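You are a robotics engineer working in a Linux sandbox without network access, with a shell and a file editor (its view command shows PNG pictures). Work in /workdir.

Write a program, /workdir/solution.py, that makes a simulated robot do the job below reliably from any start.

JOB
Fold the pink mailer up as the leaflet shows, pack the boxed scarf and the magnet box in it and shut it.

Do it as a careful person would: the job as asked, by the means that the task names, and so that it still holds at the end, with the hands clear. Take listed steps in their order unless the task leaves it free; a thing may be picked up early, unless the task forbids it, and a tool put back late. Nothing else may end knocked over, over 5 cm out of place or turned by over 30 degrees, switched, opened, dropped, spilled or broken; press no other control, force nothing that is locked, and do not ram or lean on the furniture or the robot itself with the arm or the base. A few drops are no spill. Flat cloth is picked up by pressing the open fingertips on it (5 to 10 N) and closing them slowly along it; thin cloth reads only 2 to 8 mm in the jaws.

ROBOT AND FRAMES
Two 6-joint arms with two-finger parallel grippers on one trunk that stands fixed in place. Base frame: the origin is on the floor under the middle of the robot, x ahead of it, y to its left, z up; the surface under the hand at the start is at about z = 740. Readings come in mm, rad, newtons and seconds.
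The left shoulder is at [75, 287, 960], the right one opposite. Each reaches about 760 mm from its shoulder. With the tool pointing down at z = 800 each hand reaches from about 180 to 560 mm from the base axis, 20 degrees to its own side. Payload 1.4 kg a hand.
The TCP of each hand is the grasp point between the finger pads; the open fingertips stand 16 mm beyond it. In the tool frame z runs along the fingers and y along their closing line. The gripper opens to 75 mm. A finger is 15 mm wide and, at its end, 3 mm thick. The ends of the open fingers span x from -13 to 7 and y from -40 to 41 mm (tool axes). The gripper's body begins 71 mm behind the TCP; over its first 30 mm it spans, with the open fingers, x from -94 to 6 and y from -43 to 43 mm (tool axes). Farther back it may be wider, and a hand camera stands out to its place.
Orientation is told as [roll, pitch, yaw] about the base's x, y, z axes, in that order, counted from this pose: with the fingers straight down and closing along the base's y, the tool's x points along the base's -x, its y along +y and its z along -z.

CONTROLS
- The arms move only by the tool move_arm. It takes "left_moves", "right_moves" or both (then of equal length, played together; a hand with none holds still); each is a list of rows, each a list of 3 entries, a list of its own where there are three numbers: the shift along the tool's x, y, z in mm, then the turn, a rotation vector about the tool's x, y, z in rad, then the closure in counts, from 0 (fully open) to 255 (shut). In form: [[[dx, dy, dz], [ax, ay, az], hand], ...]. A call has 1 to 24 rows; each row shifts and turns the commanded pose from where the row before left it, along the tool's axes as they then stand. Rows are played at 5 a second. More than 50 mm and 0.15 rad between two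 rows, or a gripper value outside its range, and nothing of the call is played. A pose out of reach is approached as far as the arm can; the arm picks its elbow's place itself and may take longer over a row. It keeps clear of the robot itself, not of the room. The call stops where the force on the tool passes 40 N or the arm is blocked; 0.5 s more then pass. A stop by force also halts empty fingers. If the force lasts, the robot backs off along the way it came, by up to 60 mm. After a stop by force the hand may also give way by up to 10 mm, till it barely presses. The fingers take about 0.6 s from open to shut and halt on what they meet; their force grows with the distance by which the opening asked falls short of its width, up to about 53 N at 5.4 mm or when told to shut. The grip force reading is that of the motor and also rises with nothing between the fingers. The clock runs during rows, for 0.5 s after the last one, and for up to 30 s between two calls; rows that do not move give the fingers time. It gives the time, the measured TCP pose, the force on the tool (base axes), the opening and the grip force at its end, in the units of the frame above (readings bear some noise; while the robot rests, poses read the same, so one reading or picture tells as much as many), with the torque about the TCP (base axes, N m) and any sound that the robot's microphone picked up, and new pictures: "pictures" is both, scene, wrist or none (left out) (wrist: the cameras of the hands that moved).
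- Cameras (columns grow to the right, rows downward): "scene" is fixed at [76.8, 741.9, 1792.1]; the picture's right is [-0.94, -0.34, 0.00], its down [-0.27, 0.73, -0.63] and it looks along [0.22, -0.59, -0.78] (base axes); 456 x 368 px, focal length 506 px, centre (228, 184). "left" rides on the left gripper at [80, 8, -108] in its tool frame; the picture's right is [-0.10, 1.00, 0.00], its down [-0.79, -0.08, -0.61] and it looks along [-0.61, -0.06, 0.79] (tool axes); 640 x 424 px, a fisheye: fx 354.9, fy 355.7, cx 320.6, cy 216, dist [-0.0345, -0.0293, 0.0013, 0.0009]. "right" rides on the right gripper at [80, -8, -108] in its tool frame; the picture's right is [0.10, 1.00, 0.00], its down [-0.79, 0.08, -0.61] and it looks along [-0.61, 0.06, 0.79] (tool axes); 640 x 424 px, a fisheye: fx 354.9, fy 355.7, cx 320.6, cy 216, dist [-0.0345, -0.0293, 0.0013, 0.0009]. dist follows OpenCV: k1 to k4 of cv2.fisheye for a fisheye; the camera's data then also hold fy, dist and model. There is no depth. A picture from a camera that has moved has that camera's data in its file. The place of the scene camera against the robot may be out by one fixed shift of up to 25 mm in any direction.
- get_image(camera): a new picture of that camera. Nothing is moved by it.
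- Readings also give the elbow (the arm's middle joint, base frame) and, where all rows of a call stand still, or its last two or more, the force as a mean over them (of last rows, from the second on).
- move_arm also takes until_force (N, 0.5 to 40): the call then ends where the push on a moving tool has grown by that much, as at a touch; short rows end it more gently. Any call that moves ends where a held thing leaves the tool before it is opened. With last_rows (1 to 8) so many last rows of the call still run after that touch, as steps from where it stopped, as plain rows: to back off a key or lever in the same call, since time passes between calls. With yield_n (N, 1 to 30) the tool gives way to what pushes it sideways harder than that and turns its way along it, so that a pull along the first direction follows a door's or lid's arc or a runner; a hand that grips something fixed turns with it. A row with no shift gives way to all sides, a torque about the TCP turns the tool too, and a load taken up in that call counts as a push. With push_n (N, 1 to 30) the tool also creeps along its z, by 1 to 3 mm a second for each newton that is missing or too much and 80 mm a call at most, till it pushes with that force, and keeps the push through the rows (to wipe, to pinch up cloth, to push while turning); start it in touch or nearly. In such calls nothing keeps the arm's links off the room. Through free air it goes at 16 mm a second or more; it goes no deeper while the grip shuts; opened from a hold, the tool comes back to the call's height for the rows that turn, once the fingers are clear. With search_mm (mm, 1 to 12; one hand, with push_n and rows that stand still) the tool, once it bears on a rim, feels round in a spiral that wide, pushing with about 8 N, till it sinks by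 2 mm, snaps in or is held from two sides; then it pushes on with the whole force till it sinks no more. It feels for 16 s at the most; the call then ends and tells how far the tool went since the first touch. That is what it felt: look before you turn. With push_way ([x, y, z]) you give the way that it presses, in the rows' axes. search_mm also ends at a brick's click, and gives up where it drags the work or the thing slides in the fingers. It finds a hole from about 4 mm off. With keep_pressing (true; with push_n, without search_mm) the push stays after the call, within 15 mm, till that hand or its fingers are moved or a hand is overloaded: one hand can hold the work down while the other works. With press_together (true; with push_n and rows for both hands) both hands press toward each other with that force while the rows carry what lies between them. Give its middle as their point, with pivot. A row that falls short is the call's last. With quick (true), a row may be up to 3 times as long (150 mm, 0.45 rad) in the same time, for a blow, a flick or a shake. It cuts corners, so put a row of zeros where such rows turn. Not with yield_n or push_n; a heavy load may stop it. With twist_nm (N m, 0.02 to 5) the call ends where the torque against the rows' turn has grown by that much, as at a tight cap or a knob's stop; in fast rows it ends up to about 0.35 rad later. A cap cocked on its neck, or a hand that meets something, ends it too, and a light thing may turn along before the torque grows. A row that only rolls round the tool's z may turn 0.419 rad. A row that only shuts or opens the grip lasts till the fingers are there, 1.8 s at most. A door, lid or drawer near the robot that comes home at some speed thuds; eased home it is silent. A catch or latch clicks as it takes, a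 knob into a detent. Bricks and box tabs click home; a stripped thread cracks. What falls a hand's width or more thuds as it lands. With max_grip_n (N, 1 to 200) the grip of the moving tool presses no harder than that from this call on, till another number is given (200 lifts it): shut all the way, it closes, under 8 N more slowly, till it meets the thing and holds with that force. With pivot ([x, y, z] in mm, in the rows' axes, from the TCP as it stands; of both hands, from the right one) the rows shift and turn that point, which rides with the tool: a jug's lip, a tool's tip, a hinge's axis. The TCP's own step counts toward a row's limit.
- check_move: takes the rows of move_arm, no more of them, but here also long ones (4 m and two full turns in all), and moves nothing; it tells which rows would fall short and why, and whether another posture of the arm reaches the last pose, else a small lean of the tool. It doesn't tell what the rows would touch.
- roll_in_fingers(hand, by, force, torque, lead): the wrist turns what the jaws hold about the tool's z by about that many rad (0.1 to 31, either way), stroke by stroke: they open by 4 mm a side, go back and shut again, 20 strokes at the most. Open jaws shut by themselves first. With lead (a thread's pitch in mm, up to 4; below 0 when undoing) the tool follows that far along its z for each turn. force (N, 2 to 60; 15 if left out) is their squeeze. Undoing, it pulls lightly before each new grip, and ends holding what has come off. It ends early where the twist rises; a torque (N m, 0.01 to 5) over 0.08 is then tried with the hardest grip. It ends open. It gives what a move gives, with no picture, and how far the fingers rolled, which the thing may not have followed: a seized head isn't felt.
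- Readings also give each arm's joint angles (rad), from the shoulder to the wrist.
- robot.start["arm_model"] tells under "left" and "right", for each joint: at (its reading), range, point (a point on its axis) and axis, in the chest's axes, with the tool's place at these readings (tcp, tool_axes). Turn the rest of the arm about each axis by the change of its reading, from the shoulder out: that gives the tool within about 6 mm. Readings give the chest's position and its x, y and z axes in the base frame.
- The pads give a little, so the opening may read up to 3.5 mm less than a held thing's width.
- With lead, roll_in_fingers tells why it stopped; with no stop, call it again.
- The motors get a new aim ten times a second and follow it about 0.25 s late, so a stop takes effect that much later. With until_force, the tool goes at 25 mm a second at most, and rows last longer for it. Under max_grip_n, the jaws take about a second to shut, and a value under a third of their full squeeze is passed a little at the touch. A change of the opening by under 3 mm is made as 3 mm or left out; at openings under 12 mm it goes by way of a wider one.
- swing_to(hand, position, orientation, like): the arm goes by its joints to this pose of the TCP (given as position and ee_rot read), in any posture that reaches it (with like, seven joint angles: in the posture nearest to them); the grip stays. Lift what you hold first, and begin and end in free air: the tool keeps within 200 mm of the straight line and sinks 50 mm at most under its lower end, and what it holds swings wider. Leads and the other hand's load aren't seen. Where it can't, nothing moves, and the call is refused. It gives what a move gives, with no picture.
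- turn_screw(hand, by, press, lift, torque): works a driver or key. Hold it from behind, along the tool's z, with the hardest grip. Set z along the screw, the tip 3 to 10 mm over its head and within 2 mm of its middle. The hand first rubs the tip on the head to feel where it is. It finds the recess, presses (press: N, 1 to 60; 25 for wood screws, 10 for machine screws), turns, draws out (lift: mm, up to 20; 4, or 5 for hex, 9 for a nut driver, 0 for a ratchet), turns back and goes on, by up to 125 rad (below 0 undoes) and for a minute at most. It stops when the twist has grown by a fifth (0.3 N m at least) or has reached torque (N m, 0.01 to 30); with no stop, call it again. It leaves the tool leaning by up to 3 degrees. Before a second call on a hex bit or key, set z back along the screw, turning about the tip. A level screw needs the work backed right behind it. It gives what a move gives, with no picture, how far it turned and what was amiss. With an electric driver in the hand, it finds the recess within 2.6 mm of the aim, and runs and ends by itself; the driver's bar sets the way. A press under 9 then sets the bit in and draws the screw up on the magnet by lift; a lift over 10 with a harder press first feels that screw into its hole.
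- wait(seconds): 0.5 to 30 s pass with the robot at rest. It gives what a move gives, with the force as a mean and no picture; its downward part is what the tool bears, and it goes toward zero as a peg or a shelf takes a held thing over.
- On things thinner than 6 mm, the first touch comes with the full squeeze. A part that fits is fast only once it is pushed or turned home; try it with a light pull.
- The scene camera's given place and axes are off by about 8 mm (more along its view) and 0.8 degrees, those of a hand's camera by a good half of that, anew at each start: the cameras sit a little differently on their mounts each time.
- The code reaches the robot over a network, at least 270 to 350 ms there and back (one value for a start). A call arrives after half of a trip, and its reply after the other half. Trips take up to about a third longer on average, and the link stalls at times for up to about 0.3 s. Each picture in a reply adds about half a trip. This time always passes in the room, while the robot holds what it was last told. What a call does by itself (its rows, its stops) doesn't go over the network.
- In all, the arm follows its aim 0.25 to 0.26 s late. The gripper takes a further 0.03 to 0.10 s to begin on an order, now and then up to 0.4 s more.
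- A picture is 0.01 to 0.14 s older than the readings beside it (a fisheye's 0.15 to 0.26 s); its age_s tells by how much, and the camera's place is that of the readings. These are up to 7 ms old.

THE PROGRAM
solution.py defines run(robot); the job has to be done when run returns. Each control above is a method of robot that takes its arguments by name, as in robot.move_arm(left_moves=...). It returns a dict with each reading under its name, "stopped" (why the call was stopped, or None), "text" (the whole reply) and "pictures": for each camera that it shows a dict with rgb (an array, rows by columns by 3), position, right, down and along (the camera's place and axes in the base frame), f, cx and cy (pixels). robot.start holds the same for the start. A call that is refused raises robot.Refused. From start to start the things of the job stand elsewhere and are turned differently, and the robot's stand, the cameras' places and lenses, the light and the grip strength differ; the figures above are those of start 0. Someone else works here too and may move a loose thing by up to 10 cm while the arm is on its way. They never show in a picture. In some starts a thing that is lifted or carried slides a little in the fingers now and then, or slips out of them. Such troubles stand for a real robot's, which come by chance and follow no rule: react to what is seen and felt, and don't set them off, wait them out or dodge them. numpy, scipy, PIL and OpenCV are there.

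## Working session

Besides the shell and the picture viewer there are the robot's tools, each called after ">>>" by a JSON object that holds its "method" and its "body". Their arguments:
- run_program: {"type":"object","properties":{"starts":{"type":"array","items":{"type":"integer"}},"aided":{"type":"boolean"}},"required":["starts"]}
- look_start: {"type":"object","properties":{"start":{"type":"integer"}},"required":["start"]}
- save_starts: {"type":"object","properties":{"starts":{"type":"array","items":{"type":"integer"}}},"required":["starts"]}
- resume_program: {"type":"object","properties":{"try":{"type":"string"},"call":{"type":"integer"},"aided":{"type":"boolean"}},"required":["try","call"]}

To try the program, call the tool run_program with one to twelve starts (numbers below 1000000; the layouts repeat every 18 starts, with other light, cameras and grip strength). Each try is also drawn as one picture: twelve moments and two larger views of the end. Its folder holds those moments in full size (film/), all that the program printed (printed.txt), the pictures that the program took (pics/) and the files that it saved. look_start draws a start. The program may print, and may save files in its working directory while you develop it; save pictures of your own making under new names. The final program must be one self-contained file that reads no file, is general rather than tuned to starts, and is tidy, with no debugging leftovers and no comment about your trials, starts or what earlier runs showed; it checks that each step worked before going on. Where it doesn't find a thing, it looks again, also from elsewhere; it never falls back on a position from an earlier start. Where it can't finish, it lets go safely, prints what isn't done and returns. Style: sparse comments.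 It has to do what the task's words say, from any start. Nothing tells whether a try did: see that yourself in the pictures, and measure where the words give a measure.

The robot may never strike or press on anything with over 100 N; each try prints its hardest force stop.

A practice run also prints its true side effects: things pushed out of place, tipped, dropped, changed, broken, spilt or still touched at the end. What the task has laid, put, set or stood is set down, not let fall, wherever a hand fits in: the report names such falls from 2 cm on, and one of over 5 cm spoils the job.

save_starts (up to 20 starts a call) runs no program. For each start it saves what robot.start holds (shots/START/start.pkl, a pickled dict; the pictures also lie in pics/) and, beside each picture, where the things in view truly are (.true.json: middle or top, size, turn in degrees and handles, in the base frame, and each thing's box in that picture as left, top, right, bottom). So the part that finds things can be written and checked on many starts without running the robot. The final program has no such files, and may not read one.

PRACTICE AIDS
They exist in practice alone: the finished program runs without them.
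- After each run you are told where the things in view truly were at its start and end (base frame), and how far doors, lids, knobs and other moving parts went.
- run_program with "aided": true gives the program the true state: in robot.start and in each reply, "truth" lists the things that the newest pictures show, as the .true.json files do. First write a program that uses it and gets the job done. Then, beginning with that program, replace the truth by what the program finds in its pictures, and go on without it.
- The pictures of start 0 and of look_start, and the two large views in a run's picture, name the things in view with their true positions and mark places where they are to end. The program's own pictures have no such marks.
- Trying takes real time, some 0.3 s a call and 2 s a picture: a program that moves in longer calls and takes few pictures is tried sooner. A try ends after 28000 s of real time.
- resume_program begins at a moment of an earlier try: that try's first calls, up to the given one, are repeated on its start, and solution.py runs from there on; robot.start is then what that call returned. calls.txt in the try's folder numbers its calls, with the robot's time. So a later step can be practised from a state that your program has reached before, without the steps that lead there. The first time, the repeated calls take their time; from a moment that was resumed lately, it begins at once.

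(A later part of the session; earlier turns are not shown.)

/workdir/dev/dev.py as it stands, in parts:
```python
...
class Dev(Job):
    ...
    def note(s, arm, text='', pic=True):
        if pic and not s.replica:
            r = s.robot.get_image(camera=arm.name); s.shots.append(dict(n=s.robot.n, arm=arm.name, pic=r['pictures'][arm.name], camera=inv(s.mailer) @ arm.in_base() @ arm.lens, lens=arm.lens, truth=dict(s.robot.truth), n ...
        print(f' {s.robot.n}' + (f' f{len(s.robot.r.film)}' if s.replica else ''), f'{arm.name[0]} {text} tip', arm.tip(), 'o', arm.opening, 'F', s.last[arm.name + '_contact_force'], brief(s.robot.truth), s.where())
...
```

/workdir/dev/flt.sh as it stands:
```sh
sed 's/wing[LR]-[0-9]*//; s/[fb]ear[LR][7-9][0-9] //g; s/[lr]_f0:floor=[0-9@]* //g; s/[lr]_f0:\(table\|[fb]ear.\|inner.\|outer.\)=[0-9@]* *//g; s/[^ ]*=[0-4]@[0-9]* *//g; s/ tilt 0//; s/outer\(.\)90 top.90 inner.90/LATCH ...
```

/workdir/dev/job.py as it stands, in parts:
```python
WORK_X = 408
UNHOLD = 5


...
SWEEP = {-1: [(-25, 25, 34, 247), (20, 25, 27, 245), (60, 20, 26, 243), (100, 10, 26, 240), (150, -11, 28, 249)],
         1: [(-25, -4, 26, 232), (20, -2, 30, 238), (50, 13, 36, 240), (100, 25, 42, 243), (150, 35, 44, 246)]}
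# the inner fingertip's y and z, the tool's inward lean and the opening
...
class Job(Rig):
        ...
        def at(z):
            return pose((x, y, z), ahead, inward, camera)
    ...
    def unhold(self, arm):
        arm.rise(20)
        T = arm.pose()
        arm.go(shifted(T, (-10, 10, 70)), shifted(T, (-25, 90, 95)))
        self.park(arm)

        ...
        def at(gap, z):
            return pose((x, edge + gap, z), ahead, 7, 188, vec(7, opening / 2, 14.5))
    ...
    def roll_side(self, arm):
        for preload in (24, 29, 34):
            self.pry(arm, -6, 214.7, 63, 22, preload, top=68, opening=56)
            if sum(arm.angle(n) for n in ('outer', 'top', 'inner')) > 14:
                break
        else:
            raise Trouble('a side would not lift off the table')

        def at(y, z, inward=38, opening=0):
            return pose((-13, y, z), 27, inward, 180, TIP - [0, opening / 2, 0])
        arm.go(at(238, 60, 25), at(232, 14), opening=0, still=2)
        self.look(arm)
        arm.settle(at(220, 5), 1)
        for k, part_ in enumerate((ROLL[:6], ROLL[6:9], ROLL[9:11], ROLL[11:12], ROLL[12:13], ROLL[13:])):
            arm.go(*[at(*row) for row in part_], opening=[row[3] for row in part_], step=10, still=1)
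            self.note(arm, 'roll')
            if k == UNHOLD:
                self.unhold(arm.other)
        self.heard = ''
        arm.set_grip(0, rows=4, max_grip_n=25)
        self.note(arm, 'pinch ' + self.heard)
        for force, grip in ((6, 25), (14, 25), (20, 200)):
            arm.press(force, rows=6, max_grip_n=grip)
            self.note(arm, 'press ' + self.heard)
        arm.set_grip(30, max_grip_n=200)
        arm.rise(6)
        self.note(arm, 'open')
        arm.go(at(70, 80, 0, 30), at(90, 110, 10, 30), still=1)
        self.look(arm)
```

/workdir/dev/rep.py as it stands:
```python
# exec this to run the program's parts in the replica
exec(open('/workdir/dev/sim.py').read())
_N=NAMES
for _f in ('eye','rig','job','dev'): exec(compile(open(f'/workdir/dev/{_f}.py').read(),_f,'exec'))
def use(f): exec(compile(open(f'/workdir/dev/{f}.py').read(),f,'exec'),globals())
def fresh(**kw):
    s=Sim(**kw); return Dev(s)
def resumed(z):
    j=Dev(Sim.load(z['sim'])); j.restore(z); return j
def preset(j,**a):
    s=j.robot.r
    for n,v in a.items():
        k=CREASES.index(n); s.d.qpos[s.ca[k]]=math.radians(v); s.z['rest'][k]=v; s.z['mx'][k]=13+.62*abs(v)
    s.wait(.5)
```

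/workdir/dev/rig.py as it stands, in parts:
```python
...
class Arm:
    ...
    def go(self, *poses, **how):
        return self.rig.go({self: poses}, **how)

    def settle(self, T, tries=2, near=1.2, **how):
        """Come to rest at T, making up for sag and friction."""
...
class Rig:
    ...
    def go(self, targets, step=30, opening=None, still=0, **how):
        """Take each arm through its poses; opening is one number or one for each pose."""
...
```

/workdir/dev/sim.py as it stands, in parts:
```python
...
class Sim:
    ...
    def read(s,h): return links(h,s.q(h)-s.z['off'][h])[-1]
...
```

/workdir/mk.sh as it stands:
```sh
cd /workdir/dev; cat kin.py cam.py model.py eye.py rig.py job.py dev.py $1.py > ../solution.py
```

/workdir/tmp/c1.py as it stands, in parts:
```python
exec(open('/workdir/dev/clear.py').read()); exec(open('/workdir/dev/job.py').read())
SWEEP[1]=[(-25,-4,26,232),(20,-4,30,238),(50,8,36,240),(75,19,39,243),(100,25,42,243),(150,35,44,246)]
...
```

View /workdir/tmp/a.png

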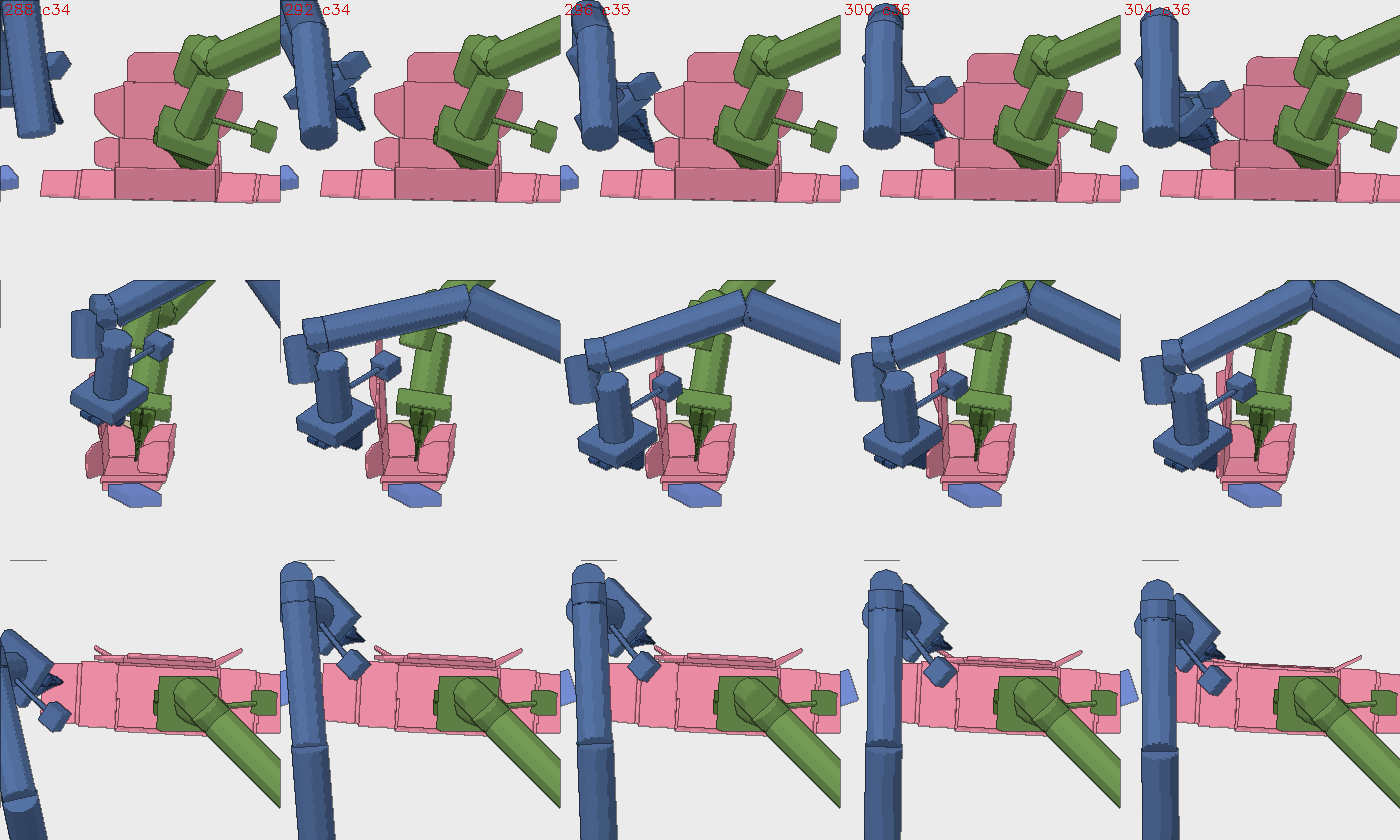

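```bash
cd /workdir; python - <<'E'
p='dev/job.py'; s=open(p).read()
s=s.replace("1: [(-25, -4, 26, 232), (20, -2, 30, 238), (50, 13, 36, 240),","1: [(-50, -2, 28, 208), (20, -2, 30, 232), (50, 13, 36, 240),")
s=s.replace('''            arm.go(*[at(*row) for row in part_], opening=[row[3] for row in part_], step=10, still=1)
            self.note(arm, 'roll')
            if k == UNHOLD:
                self.unhold(arm.other)
''','''            done = arm.go(*[at(*row) for row in part_], opening=[row[3] for row in part_], step=10, still=1)
            self.note(arm, 'roll')
            if held and (k == 5 or not done):
                self.unhold(arm.other)
                held = False
                arm.go(at(*part_[-1]), opening=part_[-1][3], step=10, still=1)
''')
s=s.replace("        arm.settle(at(220, 5), 1)\n","        arm.settle(at(220, 5), 1)\n        held = True\n").replace("UNHOLD = 5\n","")
open(p,'w').write(s)
E
time SHOW='===|hits|!' python dev/var.py x7 s_fover s_side1 dc | sh dev/flt.sh; sh mk.sh x7
```

```text
d === s_ears2 call 151 t 245 front84 back87 
d === s_nudge call 161 t 268 front84 back87 
d === s_side1 call 194 t 317 front84 back86 LATCHL 
d    hits GAP fing-1_1-fing1_2=21@542 GAP fing-1_2-fing1_2=22@545 GAP rail-fing1_2=22@550 GAP rail-fing-1_2=39@554 l_f1:innerL=9@585
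c === s_ears2 call 151 t 246 front84 back87  bearR85
c === s_nudge call 161 t 269 front84 back87  bearR85
c    hits r_f0:front=9@379 
c === s_side1 call 194 t 318 front84 back87  LATCHR
c    hits GAP fing-1_2-fing1_1=20@543 GAP fing-1_2-fing1_2=23@544 GAP fing-1_2-rail=19@549 GAP fing1_2-rail=36@554 r_f1:outerR=15@569 r_f1:innerR=10@585
real	0m37.459s
user	1m9.918s
sys	0m0.131s
```

>>> {"method": "run_program", "body": {"starts": [2,5,7,13,0,9,1], "aided": true}}

```text
start 2: the program ran to its end; ended at 240 s after 131 calls; force stops 1, the hardest at 40 N; side effects: mailer is still touched; picture: runs/019_start2/film.png
truly, at the start (base frame, mm): pink mailer middle [381.0, -30.0, 741.0], turned -90.0 degrees; boxed scarf middle [441.0, 331.0, 749.0], turned -101.0 degrees; pink mailer inside top [385.0, -30.0, 743.0], turned -90.0 degrees; magnet box middle [411.0, -353.0, 748.0], turned -110.0 degrees; pink mailer right front ear middle [298.0, -139.0, 741.0], turned to -0.0 degrees (shut 90.0, open 0.0); pink mailer left front ear middle [298.0, 79.0, 741.0], turned to -0.0 degrees (shut 90.0, open 0.0); pink mailer left wall top middle [381.0, 123.0, 741.0], turned to 0.0 degrees (shut 90.0, open 0.0); pink mailer left inner wall middle [381.0, 156.0, 741.0], turned to 0.0 degrees (shut 90.0, open 0.0); pink mailer left outer wall middle [381.0, 89.0, 741.0], turned to -0.0 degrees (shut 90.0, open 0.0); pink mailer right outer wall middle [381.0, -149.0, 741.0], turned to -0.0 degrees (shut 90.0, open 0.0); pink mailer right wall top middle [381.0, -183.0, 741.0], turned to 0.0 degrees (shut 90.0, open 0.0); pink mailer right inner wall middle [381.0, -216.0, 741.0], turned to 0.0 degrees (shut 90.0, open 0.0); pink mailer front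 wall middle [297.0, -30.0, 741.0], turned to 0.0 degrees (shut 90.0, open 0.0); pink mailer left back ear middle [464.0, 79.0, 741.0], turned to 0.0 degrees (shut 90.0, open 0.0); pink mailer right back ear middle [464.0, -139.0, 741.0], turned to 0.0 degrees (shut 90.0, open 0.0); pink mailer back wall middle [466.0, -30.0, 741.0], turned to -0.0 degrees (shut 90.0, open 0.0)
truly, at the end (base frame, mm): pink mailer middle [403.0, -24.0, 741.0], turned -83.0 degrees; boxed scarf middle [441.0, 331.0, 749.0], turned -101.0 degrees; pink mailer inside top [407.0, -24.0, 743.0], turned -83.0 degrees; pink mailer right outer wall middle [417.0, -142.0, 742.0], turned to 0.1 degrees (shut 90.0, open 0.0); pink mailer front wall middle [350.0, -31.0, 772.0], turned to 91.7 degrees (shut 90.0, open 0.0); pink mailer back wall middle [487.0, -14.0, 741.0], turned to 0.0 degrees (shut 90.0, open 0.0); pink mailer right back ear middle [498.0, -122.0, 742.0], turned to 1.1 degrees (shut 90.0, open 0.0); pink mailer left front ear middle [331.0, 76.0, 771.0], turned to -13.8 degrees (shut 90.0, open 0.0); pink mailer right front ear middle [351.0, -137.0, 771.0], turned to -29.1 degrees (shut 90.0, open 0.0); pink mailer right wall top middle [421.0, -176.0, 742.0], turned to -0.0 degrees (shut 90.0, open 0.0); pink mailer left inner wall middle [380.0, 160.0, 742.0], turned to -0.0 degrees (shut 90.0, open 0.0); pink mailer left wall top middle [384.0, 127.0, 742.0], turned to -0.0 degrees (shut 90.0, open 0.0); pink mailer left outer wall middle [388.0, 94.0, 742.0], turned to 0.0 degrees (shut 90.0, open 0.0); pink mailer right inner wall middle [425.0, -209.0, 742.0], turned to -0.0 degrees (shut 90.0, open 0.0); pink mailer lid middle [569.0, -4.0, 741.0], turned to 0.0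 degrees (shut 90.0, open 0.0); pink mailer right lid wing middle [581.0, -102.0, 742.0], turned to 1.1 degrees (shut 90.0, open 0.0)
truly, parts that move: pink mailer right front ear turns from 90 (shut) to 0 (open) degrees: -0 at the start, -53.8 to -0 on the way, -29.1 at the end; pink mailer left front ear turns from 90 (shut) to 0 (open) degrees: -0 at the start, -42.6 to 48.4 on the way, -13.8 at the end; pink mailer left wall top turns from 90 (shut) to 0 (open) degrees: 0 at the start, 0 to 0 on the way, -0 at the end; pink mailer left inner wall turns from 90 (shut) to 0 (open) degrees: 0 at the start, 0 to 0 on the way, -0 at the end; pink mailer left outer wall turns from 90 (shut) to 0 (open) degrees: -0 at the start, -0 to 0.4 on the way, 0 at the end; pink mailer right outer wall turns from 90 (shut) to 0 (open) degrees: -0 at the start, -0 to 2.4 on the way, 0.1 at the end; pink mailer right wall top turns from 90 (shut) to 0 (open) degrees: 0 at the start, 0 to 0 on the way, -0 at the end; pink mailer right inner wall turns from 90 (shut) to 0 (open) degrees: 0 at the start, 0 to 0 on the way, -0 at the end

start 5: the program ran to its end; ended at 272 s after 191 calls; force stops 1, the hardest at 40 N; side effects: mailer is still touched; picture: runs/019_start5/film.png
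truly, at the start (base frame, mm): pink mailer middle [431.0, -30.0, 741.0], turned -90.0 degrees; boxed scarf middle [502.0, 302.0, 749.0], turned -113.0 degrees; pink mailer inside top [435.0, -30.0, 743.0], turned -90.0 degrees; magnet box middle [461.0, -352.0, 748.0], turned -89.0 degrees; pink mailer right front ear middle [348.0, -139.0, 741.0], turned to -0.0 degrees (shut 90.0, open 0.0); pink mailer front wall middle [347.0, -30.0, 741.0], turned to 0.0 degrees (shut 90.0, open 0.0); pink mailer right outer wall middle [431.0, -149.0, 741.0], turned to -0.0 degrees (shut 90.0, open 0.0); pink mailer right wall top middle [431.0, -183.0, 741.0], turned to 0.0 degrees (shut 90.0, open 0.0); pink mailer right inner wall middle [431.0, -216.0, 741.0], turned to 0.0 degrees (shut 90.0, open 0.0); pink mailer right back ear middle [514.0, -138.0, 741.0], turned to 0.0 degrees (shut 90.0, open 0.0); pink mailer left front ear middle [348.0, 79.0, 741.0], turned to -0.0 degrees (shut 90.0, open 0.0); pink mailer back wall middle [516.0, -30.0, 741.0], turned to -0.0 degrees (shut 90.0, open 0.0); pink mailer left outer wall middle [431.0, 89.0, 741.0], turned to -0.0 degrees (shut 90.0, open 0.0); pink mailer left wall top middle [431.0, 123.0, 741.0], turned to 0.0 degrees (shut 90.0, open 0.0); pink mailer left back ear middle [514.0, 79.0, 741.0], turned to 0.0 degrees (shut 90.0, open 0.0); pink mailer right lid wing middle [599.0, -129.0, 741.0], turned to 0.0 degrees (shut 90.0, open 0.0)
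truly, at the end (base frame, mm): pink mailer middle [407.0, -17.0, 741.0], turned -94.0 degrees; boxed scarf middle [502.0, 302.0, 749.0], turned -113.0 degrees; pink mailer inside top [411.0, -18.0, 743.0], turned -94.0 degrees; magnet box middle [461.0, -352.0, 748.0], turned -89.0 degrees; pink mailer right outer wall middle [400.0, -136.0, 742.0], turned to 0.3 degrees (shut 90.0, open 0.0); pink mailer front wall middle [352.0, -14.0, 772.0], turned to 87.7 degrees (shut 90.0, open 0.0); pink mailer right front ear middle [338.0, -121.0, 770.0], turned to -17.1 degrees (shut 90.0, open 0.0); pink mailer left front ear middle [360.0, 95.0, 771.0], turned to 1.4 degrees (shut 90.0, open 0.0); pink mailer right wall top middle [397.0, -170.0, 742.0], turned to -0.0 degrees (shut 90.0, open 0.0); pink mailer right back ear middle [483.0, -131.0, 742.0], turned to 1.0 degrees (shut 90.0, open 0.0); pink mailer back wall middle [492.0, -23.0, 741.0], turned to -0.0 degrees (shut 90.0, open 0.0); pink mailer left inner wall middle [419.0, 168.0, 742.0], turned to 0.0 degrees (shut 90.0, open 0.0); pink mailer left wall top middle [417.0, 135.0, 742.0], turned to -0.0 degrees (shut 90.0, open 0.0); pink mailer left outer wall middle [415.0, 101.0, 742.0], turned to 0.2 degrees (shut 90.0, open 0.0); pink mailer right inner wall middle [395.0, -203.0, 742.0], turned to 0.0 degrees (shut 90.0, open 0.0); pink mailer right lid wing middle [568.0, -128.0, 742.0], turned to 1.0 degrees (shut 90.0, open 0.0)
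truly, parts that move: pink mailer right front ear turns from 90 (shut) to 0 (open) degrees: -0 at the start, -51 to -0 on the way, -17.1 at the end; pink mailer front wall turns from 90 (shut) to 0 (open) degrees: 0 at the start, 0 to 152.9 on the way, 87.7 at the end; pink mailer right outer wall turns from 90 (shut) to 0 (open) degrees: -0 at the start, -0 to 4.1 on the way, 0.3 at the end; pink mailer right wall top turns from 90 (shut) to 0 (open) degrees: 0 at the start, -0.1 to 0 on the way, -0 at the end; pink mailer right inner wall turns from 90 (shut) to 0 (open) degrees: 0 at the start, 0 to 0.1 on the way, 0 at the end; pink mailer right back ear turns from 90 (shut) to 0 (open) degrees: 0 at the start, 0 to 3.7 on the way, 1 at the end; pink mailer left front ear turns from 90 (shut) to 0 (open) degrees: -0 at the start, -37.7 to 52.1 on the way, 1.4 at the end; pink mailer back wall turns from 90 (shut) to 0 (open) degrees: -0 at the start, -0.1 to 2.1 on the way, -0 at the end

start 7: the program ran to its end; ended at 464 s after 271 calls; force stops 1, the hardest at 49 N; side effects: mailer right side is still touched; mailer right inner is still touched; mailer left inner is still touched; picture: runs/019_start7/film.png
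truly, at the start (base frame, mm): pink mailer middle [381.0, -130.0, 741.0], turned -90.0 degrees; boxed scarf middle [431.0, 229.0, 749.0], turned -64.0 degrees; pink mailer inside top [385.0, -130.0, 743.0], turned -90.0 degrees; magnet box middle [430.0, -450.0, 748.0], turned -90.0 degrees; pink mailer left front ear middle [298.0, -21.0, 741.0], turned to -0.0 degrees (shut 90.0, open 0.0); pink mailer right inner wall middle [381.0, -316.0, 741.0], turned to 0.0 degrees (shut 90.0, open 0.0); pink mailer right wall top middle [381.0, -283.0, 741.0], turned to 0.0 degrees (shut 90.0, open 0.0); pink mailer right outer wall middle [381.0, -249.0, 741.0], turned to -0.0 degrees (shut 90.0, open 0.0); pink mailer right front ear middle [298.0, -239.0, 741.0], turned to -0.0 degrees (shut 90.0, open 0.0); pink mailer left wall top middle [381.0, 23.0, 741.0], turned to 0.0 degrees (shut 90.0, open 0.0); pink mailer left inner wall middle [381.0, 56.0, 741.0], turned to 0.0 degrees (shut 90.0, open 0.0); pink mailer left outer wall middle [381.0, -11.0, 741.0], turned to -0.0 degrees (shut 90.0, open 0.0); pink mailer right back ear middle [464.0, -239.0, 741.0], turned to 0.0 degrees (shut 90.0, open 0.0); pink mailer front wall middle [297.0, -130.0, 741.0], turned to 0.0 degrees (shut 90.0, open 0.0); pink mailer left back ear middle [464.0, -21.0, 741.0], turned to 0.0 degrees (shut 90.0, open 0.0); pink mailer back wall middle [466.0, -130.0, 741.0], turned to -0.0 degrees (shut 90.0, open 0.0)
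truly, at the end (base frame, mm): pink mailer middle [359.0, -249.0, 767.0], turned 14.0 degrees; boxed scarf middle [431.0, 229.0, 749.0], turned -64.0 degrees; pink mailer right front ear middle [443.0, -251.0, 815.0], turned to 89.9 degrees (shut 90.0, open 0.0); pink mailer right inner wall middle [433.0, -219.0, 806.0], turned to 120.9 degrees (shut 90.0, open 0.0); pink mailer right outer wall middle [439.0, -219.0, 803.0], turned to 90.4 degrees (shut 90.0, open 0.0); pink mailer right wall top middle [431.0, -210.0, 833.0], turned to 58.6 degrees (shut 90.0, open 0.0); pink mailer right back ear middle [429.0, -186.0, 793.0], turned to 90.0 degrees (shut 90.0, open 0.0); pink mailer front wall middle [366.0, -294.0, 814.0], turned to 81.8 degrees (shut 90.0, open 0.0); pink mailer back wall middle [342.0, -185.0, 776.0], turned to 80.5 degrees (shut 90.0, open 0.0); pink mailer right lid wing middle [424.0, -124.0, 857.0], turned to 1.4 degrees (shut 90.0, open 0.0); pink mailer lid middle [327.0, -147.0, 849.0], turned to -1.0 degrees (shut 90.0, open 0.0); pink mailer left front ear middle [274.0, -293.0, 801.0], turned to 78.1 degrees (shut 90.0, open 0.0); pink mailer tuck flap middle [313.0, -110.0, 917.0], turned to -1.3 degrees (shut 90.0, open 0.0); pink mailer left outer wall middle [243.0, -276.0, 759.0], turned to 3.3 degrees (shut 90.0, open 0.0); pink mailer left back ear middle [238.0, -213.0, 767.0], turned to 4.6 degrees (shut 90.0, open 0.0); pink mailer left lid wing middle [231.0, -170.0, 841.0], turned to -1.2 degrees (shut 90.0, open 0.0)
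truly, parts that move: pink mailer left front ear turns from 90 (shut) to 0 (open) degrees: -0 at the start, -41.3 to 146.5 on the way, 78.1 at the end; pink mailer right inner wall turns from 90 (shut) to 0 (open) degrees: 0 at the start, -0.1 to 123.8 on the way, 120.9 at the end; pink mailer right wall top turns from 90 (shut) to 0 (open) degrees: 0 at the start, 0 to 59.6 on the way, 58.6 at the end; pink mailer right outer wall turns from 90 (shut) to 0 (open) degrees: -0 at the start, -0.1 to 90.5 on the way, 90.4 at the end; pink mailer right front ear turns from 90 (shut) to 0 (open) degrees: -0 at the start, -51.9 to 157.4 on the way, 89.9 at the end; pink mailer left wall top turns from 90 (shut) to 0 (open) degrees: 0 at the start, 0 to 0.2 on the way, 0.2 at the end; pink mailer left inner wall turns from 90 (shut) to 0 (open) degrees: 0 at the start, 0 to 0.1 on the way, 0.1 at the end; pink mailer left outer wall turns from 90 (shut) to 0 (open) degrees: -0 at the start, -0.1 to 3.3 on the way, 3.3 at the end
near=2)
    ~~~~~~~~~~^^^^^^^^^^^^^^^^^^^^^^^^
  File "solution.py", line 503, in settle
    T = self.within_reach(T)
  File "solution.py", line 481, in within_reach
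    raise Trouble(f'the {self.name} arm does not reach {tip.round()}')
<run_path>.Trouble: the right arm does not reach [ 4. 50.  9.]

start 13: the program ran to its end; ended at 96 s after 61 calls; force stops 0; side effects: mailer front is still touched; picture: runs/019_start13/film.png
truly, at the start (base frame, mm): pink mailer middle [481.0, 20.0, 741.0], turned -90.0 degrees; boxed scarf middle [505.0, 341.0, 749.0], turned -107.0 degrees; pink mailer inside top [485.0, 20.0, 743.0], turned -90.0 degrees; magnet box middle [543.0, -303.0, 748.0], turned -86.0 degrees; pink mailer left inner wall middle [481.0, 206.0, 741.0], turned to 0.0 degrees (shut 90.0, open 0.0); pink mailer left front ear middle [398.0, 129.0, 741.0], turned to -0.0 degrees (shut 90.0, open 0.0); pink mailer right inner wall middle [481.0, -166.0, 741.0], turned to 0.0 degrees (shut 90.0, open 0.0)
truly, at the end (base frame, mm): pink mailer middle [409.0, 13.0, 742.0], turned -86.0 degrees; boxed scarf middle [505.0, 341.0, 749.0], turned -107.0 degrees; pink mailer inside top [413.0, 13.0, 743.0], turned -86.0 degrees; magnet box middle [543.0, -303.0, 748.0], turned -86.0 degrees; pink mailer front wall middle [325.0, 8.0, 741.0], turned to 0.0 degrees (shut 90.0, open 0.0); pink mailer left front ear middle [319.0, 116.0, 742.0], turned to 0.1 degrees (shut 90.0, open 0.0); pink mailer right back ear middle [499.0, -90.0, 742.0], turned to 0.0 degrees (shut 90.0, open 0.0); pink mailer right outer wall middle [416.0, -106.0, 742.0], turned to -0.0 degrees (shut 90.0, open 0.0); pink mailer right wall top middle [419.0, -140.0, 742.0], turned to 0.2 degrees (shut 90.0, open 0.0); pink mailer left outer wall middle [401.0, 132.0, 742.0], turned to 0.1 degrees (shut 90.0,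 open 0.0); pink mailer right inner wall middle [421.0, -173.0, 742.0], turned to 0.0 degrees (shut 90.0, open 0.0); pink mailer left wall top middle [399.0, 166.0, 742.0], turned to -0.1 degrees (shut 90.0, open 0.0); pink mailer right lid wing middle [583.0, -76.0, 742.0], turned to 0.0 degrees (shut 90.0, open 0.0); pink mailer back wall middle [493.0, 18.0, 742.0], turned to -0.1 degrees (shut 90.0, open 0.0); pink mailer right front ear middle [333.0, -101.0, 742.0], turned to 0.2 degrees (shut 90.0, open 0.0); pink mailer left inner wall middle [397.0, 199.0, 742.0], turned to 0.1 degrees (shut 90.0, open 0.0)
truly, parts that move: pink mailer left inner wall turns from 90 (shut) to 0 (open) degrees: 0 at the start, 0 to 0.1 on the way, 0.1 at the end; pink mailer left front ear turns from 90 (shut) to 0 (open) degrees: -0 at the start, -0 to 0.1 on the way, 0.1 at the end; pink mailer right inner wall turns from 90 (shut) to 0 (open) degrees: 0 at the start, 0 to 0 on the way, 0 at the end; pink mailer left outer wall turns from 90 (shut) to 0 (open) degrees: -0 at the start, -0 to 0.1 on the way, 0.1 at the end; pink mailer left wall top turns from 90 (shut) to 0 (open) degrees: 0 at the start, -0.1 to 0 on the way, -0.1 at the end; pink mailer right outer wall turns from 90 (shut) to 0 (open) degrees: -0 at the start, -0 to 0.2 on the way, -0 at the end; pink mailer right wall top turns from 90 (shut) to 0 (open) degrees: 0 at the start, 0 to 0.2 on the way, 0.2 at the end; pink mailer right front ear turns from 90 (shut) to 0 (open) degrees: -0 at the start, -0 to 0.3 on the way, 0.2 at the end
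: j.back_wall()
                   ~~~~~~~~~~~^^
  File "solution.py", line 772, in back_wall
    self.pry_ear(arm, 1)
    ~~~~~~~~~~~~^^^^^^^^
  File "solution.py", line 709, in pry_ear
    raise Trouble('an ear would not lift off the table')
<run_path>.Trouble: an ear would not lift off the table

start 0: the program ran to its end; ended at 472 s after 272 calls; force stops 3, the hardest at 44 N; side effects: mailer right side is still touched; mailer right inner is still touched; mailer left inner is still touched; picture: runs/019_start0/film.png
truly, at the start (base frame, mm): pink mailer middle [331.0, -80.0, 741.0], turned -90.0 degrees; boxed scarf middle [385.0, 270.0, 749.0], turned -118.0 degrees; pink mailer inside top [335.0, -80.0, 743.0], turned -90.0 degrees; magnet box middle [381.0, -399.0, 748.0], turned -89.0 degrees; pink mailer right front ear middle [248.0, -189.0, 741.0], turned to -0.0 degrees (shut 90.0, open 0.0); pink mailer left front ear middle [248.0, 29.0, 741.0], turned to -0.0 degrees (shut 90.0, open 0.0); pink mailer right outer wall middle [331.0, -199.0, 741.0], turned to -0.0 degrees (shut 90.0, open 0.0); pink mailer right wall top middle [331.0, -233.0, 741.0], turned to 0.0 degrees (shut 90.0, open 0.0); pink mailer left wall top middle [331.0, 73.0, 741.0], turned to 0.0 degrees (shut 90.0, open 0.0); pink mailer left outer wall middle [331.0, 39.0, 741.0], turned to -0.0 degrees (shut 90.0, open 0.0); pink mailer left inner wall middle [331.0, 106.0, 741.0], turned to 0.0 degrees (shut 90.0, open 0.0); pink mailer front wall middle [247.0, -80.0, 741.0], turned to 0.0 degrees (shut 90.0, open 0.0); pink mailer right inner wall middle [331.0, -266.0, 741.0], turned to 0.0 degrees (shut 90.0, open 0.0); pink mailer right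 back ear middle [414.0, -189.0, 741.0], turned to 0.0 degrees (shut 90.0, open 0.0); pink mailer back wall middle [416.0, -80.0, 741.0], turned to -0.0 degrees (shut 90.0, open 0.0); pink mailer left back ear middle [414.0, 29.0, 741.0], turned to 0.0 degrees (shut 90.0, open 0.0)
truly, at the end (base frame, mm): pink mailer middle [360.0, -212.0, 772.0], turned 25.0 degrees; boxed scarf middle [385.0, 270.0, 749.0], turned -118.0 degrees; magnet box middle [381.0, -399.0, 748.0], turned -89.0 degrees; pink mailer right front ear middle [442.0, -190.0, 821.0], turned to 90.0 degrees (shut 90.0, open 0.0); pink mailer right inner wall middle [426.0, -163.0, 805.0], turned to 120.7 degrees (shut 90.0, open 0.0); pink mailer right outer wall middle [432.0, -162.0, 802.0], turned to 90.4 degrees (shut 90.0, open 0.0); pink mailer right wall top middle [422.0, -149.0, 830.0], turned to 58.8 degrees (shut 90.0, open 0.0); pink mailer right back ear middle [417.0, -134.0, 786.0], turned to 90.0 degrees (shut 90.0, open 0.0); pink mailer front wall middle [374.0, -246.0, 827.0], turned to 80.5 degrees (shut 90.0, open 0.0); pink mailer back wall middle [332.0, -152.0, 769.0], turned to 80.6 degrees (shut 90.0, open 0.0); pink mailer right lid wing middle [397.0, -64.0, 838.0], turned to 1.2 degrees (shut 90.0, open 0.0); pink mailer lid middle [307.0, -106.0, 833.0], turned to -1.0 degrees (shut 90.0, open 0.0); pink mailer left front ear middle [284.0, -265.0, 814.0], turned to 78.9 degrees (shut 90.0, open 0.0); pink mailer tuck flap middle [288.0, -72.0, 900.0], turned to 27.4 degrees (shut 90.0, open 0.0); pink mailer left outer wall middle [252.0, -262.0, 768.0], turned to 3.6 degrees (shut 90.0, open 0.0); pink mailer left back ear middle [236.0, -202.0, 766.0], turned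 to 10.7 degrees (shut 90.0, open 0.0)
truly, parts that move: pink mailer right front ear turns from 90 (shut) to 0 (open) degrees: -0 at the start, -48.3 to 138.4 on the way, 90 at the end; pink mailer left front ear turns from 90 (shut) to 0 (open) degrees: -0 at the start, -37.8 to 147.7 on the way, 78.9 at the end; pink mailer right outer wall turns from 90 (shut) to 0 (open) degrees: -0 at the start, -0 to 90.5 on the way, 90.4 at the end; pink mailer right wall top turns from 90 (shut) to 0 (open) degrees: 0 at the start, 0 to 59.9 on the way, 58.8 at the end; pink mailer left wall top turns from 90 (shut) to 0 (open) degrees: 0 at the start, 0 to 0.1 on the way, 0.1 at the end; pink mailer left outer wall turns from 90 (shut) to 0 (open) degrees: -0 at the start, -0 to 3.6 on the way, 3.6 at the end; pink mailer left inner wall turns from 90 (shut) to 0 (open) degrees: 0 at the start, 0 to 0 on the way, 0 at the end; pink mailer front wall turns from 90 (shut) to 0 (open) degrees: 0 at the start, 0 to 152.2 on the way, 80.5 at the end
near=2)
    ~~~~~~~~~~^^^^^^^^^^^^^^^^^^^^^^^^
  File "solution.py", line 503, in settle
    T = self.within_reach(T)
  File "solution.py", line 481, in within_reach
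    raise Trouble(f'the {self.name} arm does not reach {tip.round()}')
<run_path>.Trouble: the right arm does not reach [ 4. 50.  9.]

start 9: the program ran to its end; ended at 485 s after 290 calls; force stops 2, the hardest at 40 N; side effects: none; picture: runs/019_start9/film.png
truly, at the start (base frame, mm): pink mailer middle [381.0, 70.0, 741.0], turned -90.0 degrees; boxed scarf middle [460.0, 415.0, 749.0], turned -60.0 degrees; pink mailer inside top [385.0, 70.0, 743.0], turned -90.0 degrees; magnet box middle [408.0, -241.0, 748.0], turned -82.0 degrees; pink mailer left front ear middle [298.0, 179.0, 741.0], turned to -0.0 degrees (shut 90.0, open 0.0); pink mailer right front ear middle [298.0, -39.0, 741.0], turned to -0.0 degrees (shut 90.0, open 0.0); pink mailer left outer wall middle [381.0, 189.0, 741.0], turned to -0.0 degrees (shut 90.0, open 0.0); pink mailer left wall top middle [381.0, 223.0, 741.0], turned to 0.0 degrees (shut 90.0, open 0.0); pink mailer front wall middle [297.0, 70.0, 741.0], turned to 0.0 degrees (shut 90.0, open 0.0); pink mailer right outer wall middle [381.0, -49.0, 741.0], turned to -0.0 degrees (shut 90.0, open 0.0); pink mailer right wall top middle [381.0, -83.0, 741.0], turned to 0.0 degrees (shut 90.0, open 0.0); pink mailer left inner wall middle [381.0, 256.0, 741.0], turned to 0.0 degrees (shut 90.0, open 0.0); pink mailer right inner wall middle [381.0, -116.0, 741.0], turned to 0.0 degrees (shut 90.0, open 0.0); pink mailer left back ear middle [464.0, 179.0, 741.0], turned to 0.0 degrees (shut 90.0, open 0.0); pink mailer right back ear middle [464.0, -39.0, 741.0], turned to 0.0 degrees (shut 90.0, open 0.0); pink mailer back wall middle [466.0, 70.0, 741.0], turned to -0.0 degrees (shut 90.0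, open 0.0)
truly, at the end (base frame, mm): pink mailer middle [400.0, 32.0, 742.0], turned -88.0 degrees; boxed scarf middle [460.0, 415.0, 749.0], turned -60.0 degrees; pink mailer inside top [404.0, 32.0, 743.0], turned -88.0 degrees; magnet box middle [311.0, -265.0, 748.0], turned -81.0 degrees; pink mailer left inner wall middle [394.0, 194.0, 780.0], turned to 3.4 degrees (shut 90.0, open 0.0); pink mailer right inner wall middle [406.0, -130.0, 772.0], turned to 66.1 degrees (shut 90.0, open 0.0); pink mailer left lid wing middle [476.0, 133.0, 852.0], turned to 16.6 degrees (shut 90.0, open 0.0); pink mailer left wall top middle [395.0, 183.0, 749.0], turned to 63.1 degrees (shut 90.0, open 0.0); pink mailer right wall top middle [406.0, -121.0, 742.0], turned to 11.4 degrees (shut 90.0, open 0.0); pink mailer left front ear middle [354.0, 135.0, 771.0], turned to 34.4 degrees (shut 90.0, open 0.0); pink mailer left back ear middle [437.0, 121.0, 776.0], turned to 83.1 degrees (shut 90.0, open 0.0); pink mailer left outer wall middle [396.0, 151.0, 744.0], turned to 3.8 degrees (shut 90.0, open 0.0); pink mailer right front ear middle [371.0, -59.0, 772.0], turned to 77.5 degrees (shut 90.0, open 0.0); pink mailer right outer wall middle [405.0, -87.0, 742.0], turned to -0.0 degrees (shut 90.0, open 0.0); pink mailer right lid wing middle [496.0, -63.0, 849.0], turned to -17.4 degrees (shut 90.0, open 0.0); pink mailer right back ear middle [463.0, -74.0, 770.0], turned to 7.6 degrees (shut 90.0, open 0.0)
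truly, parts that move: pink mailer left front ear turns from 90 (shut) to 0 (open) degrees: -0 at the start, -46.2 to 37.5 on the way, 34.4 at the end; pink mailer right front ear turns from 90 (shut) to 0 (open) degrees: -0 at the start, -35.9 to 145 on the way, 77.5 at the end; pink mailer left outer wall turns from 90 (shut) to 0 (open) degrees: -0 at the start, -0.2 to 7.7 on the way, 3.8 at the end; pink mailer left wall top turns from 90 (shut) to 0 (open) degrees: 0 at the start, 0 to 111.8 on the way, 63.1 at the end; pink mailer front wall turns from 90 (shut) to 0 (open) degrees: 0 at the start, 0 to 151.6 on the way, 87.3 at the end; pink mailer right outer wall turns from 90 (shut) to 0 (open) degrees: -0 at the start, -0.1 to 4.5 on the way, -0 at the end; pink mailer right wall top turns from 90 (shut) to 0 (open) degrees: 0 at the start, -0.1 to 27.4 on the way, 11.4 at the end; pink mailer left inner wall turns from 90 (shut) to 0 (open) degrees: 0 at the start, 0 to 14.1 on the way, 3.4 at the end

start 1: the program ran to its end; ended at 450 s after 258 calls; force stops 0; side effects: mailer right inner is still touched; mailer left side is still touched; mailer left inner is still touched; mailer does not stay where it was left; picture: runs/019_start1/film.png
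truly, at the start (base frame, mm): pink mailer middle [431.0, 20.0, 741.0], turned -90.0 degrees; boxed scarf middle [508.0, 365.0, 749.0], turned -76.0 degrees; pink mailer inside top [435.0, 20.0, 743.0], turned -90.0 degrees; magnet box middle [501.0, -305.0, 748.0], turned -91.0 degrees; pink mailer right front ear middle [348.0, -89.0, 741.0], turned to -0.0 degrees (shut 90.0, open 0.0); pink mailer front wall middle [347.0, 20.0, 741.0], turned to 0.0 degrees (shut 90.0, open 0.0); pink mailer right outer wall middle [431.0, -99.0, 741.0], turned to -0.0 degrees (shut 90.0, open 0.0); pink mailer right wall top middle [431.0, -133.0, 741.0], turned to 0.0 degrees (shut 90.0, open 0.0); pink mailer right inner wall middle [431.0, -166.0, 741.0], turned to 0.0 degrees (shut 90.0, open 0.0); pink mailer left front ear middle [348.0, 129.0, 741.0], turned to -0.0 degrees (shut 90.0, open 0.0); pink mailer right back ear middle [514.0, -88.0, 741.0], turned to 0.0 degrees (shut 90.0, open 0.0); pink mailer back wall middle [516.0, 20.0, 741.0], turned to -0.0 degrees (shut 90.0, open 0.0); pink mailer left outer wall middle [431.0, 139.0, 741.0], turned to -0.0 degrees (shut 90.0, open 0.0); pink mailer left wall top middle [431.0, 173.0, 741.0], turned to 0.0 degrees (shut 90.0, open 0.0); pink mailer left inner wall middle [431.0, 206.0, 741.0], turned to 0.0 degrees (shut 90.0, open 0.0); pink mailer left back ear middle [514.0, 129.0, 741.0], turned to 0.0 degrees (shut 90.0, open 0.0)
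truly, at the end (base frame, mm): pink mailer middle [330.0, 120.0, 758.0], turned 165.0 degrees; boxed scarf middle [508.0, 365.0, 749.0], turned -76.0 degrees; pink mailer inside top [329.0, 116.0, 758.0], turned 165.0 degrees; magnet box middle [501.0, -305.0, 748.0], turned -91.0 degrees; pink mailer left front ear middle [417.0, 121.0, 799.0], turned to 90.0 degrees (shut 90.0, open 0.0); pink mailer left outer wall middle [412.0, 89.0, 787.0], turned to 90.5 degrees (shut 90.0, open 0.0); pink mailer left inner wall middle [406.0, 89.0, 790.0], turned to 116.3 degrees (shut 90.0, open 0.0); pink mailer left wall top middle [406.0, 80.0, 817.0], turned to 63.5 degrees (shut 90.0, open 0.0); pink mailer front wall middle [341.0, 164.0, 804.0], turned to 82.0 degrees (shut 90.0, open 0.0); pink mailer back wall middle [313.0, 57.0, 768.0], turned to 82.0 degrees (shut 90.0, open 0.0); pink mailer left lid wing middle [400.0, -2.0, 844.0], turned to 4.3 degrees (shut 90.0, open 0.0); pink mailer lid middle [304.0, 21.0, 843.0], turned to -0.9 degrees (shut 90.0, open 0.0); pink mailer right front ear middle [248.0, 165.0, 798.0], turned to 77.6 degrees (shut 90.0, open 0.0); pink mailer tuck flap middle [294.0, -14.0, 913.0], turned to -1.3 degrees (shut 90.0, open 0.0); pink mailer right outer wall middle [215.0, 151.0, 753.0], turned to -8.6 degrees (shut 90.0, open 0.0); pink mailer right back ear middle [209.0, 88.0, 768.0], turned to 8.2 degrees (shut 90.0, open 0.0)
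truly, parts that move: pink mailer right front ear turns from 90 (shut) to 0 (open) degrees: -0 at the start, -39.2 to 145.1 on the way, 77.6 at the end; pink mailer front wall turns from 90 (shut) to 0 (open) degrees: 0 at the start, 0 to 152.4 on the way, 82 at the end; pink mailer right outer wall turns from 90 (shut) to 0 (open) degrees: -0 at the start, -8.6 to 2 on the way, -8.6 at the end; pink mailer right wall top turns from 90 (shut) to 0 (open) degrees: 0 at the start, -0.1 to 0.1 on the way, -0 at the end; pink mailer right inner wall turns from 90 (shut) to 0 (open) degrees: 0 at the start, -0.1 to 0.1 on the way, -0 at the end; pink mailer left front ear turns from 90 (shut) to 0 (open) degrees: -0 at the start, -49.3 to 151.6 on the way, 90 at the end; pink mailer right back ear turns from 90 (shut) to 0 (open) degrees: 0 at the start, -28.7 to 43.9 on the way, 8.2 at the end; pink mailer back wall turns from 90 (shut) to 0 (open) degrees: -0 at the start, -0 to 148.9 on the way, 82 at the end
 near=2)
    ~~~~~~~~~~^^^^^^^^^^^^^^^^^^^^^^^^
  File "solution.py", line 503, in settle
    T = self.within_reach(T)
  File "solution.py", line 481, in within_reach
    raise Trouble(f'the {self.name} arm does not reach {tip.round()}')
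<run_path>.Trouble: the left arm does not reach [ 4. 50.  9.]
```

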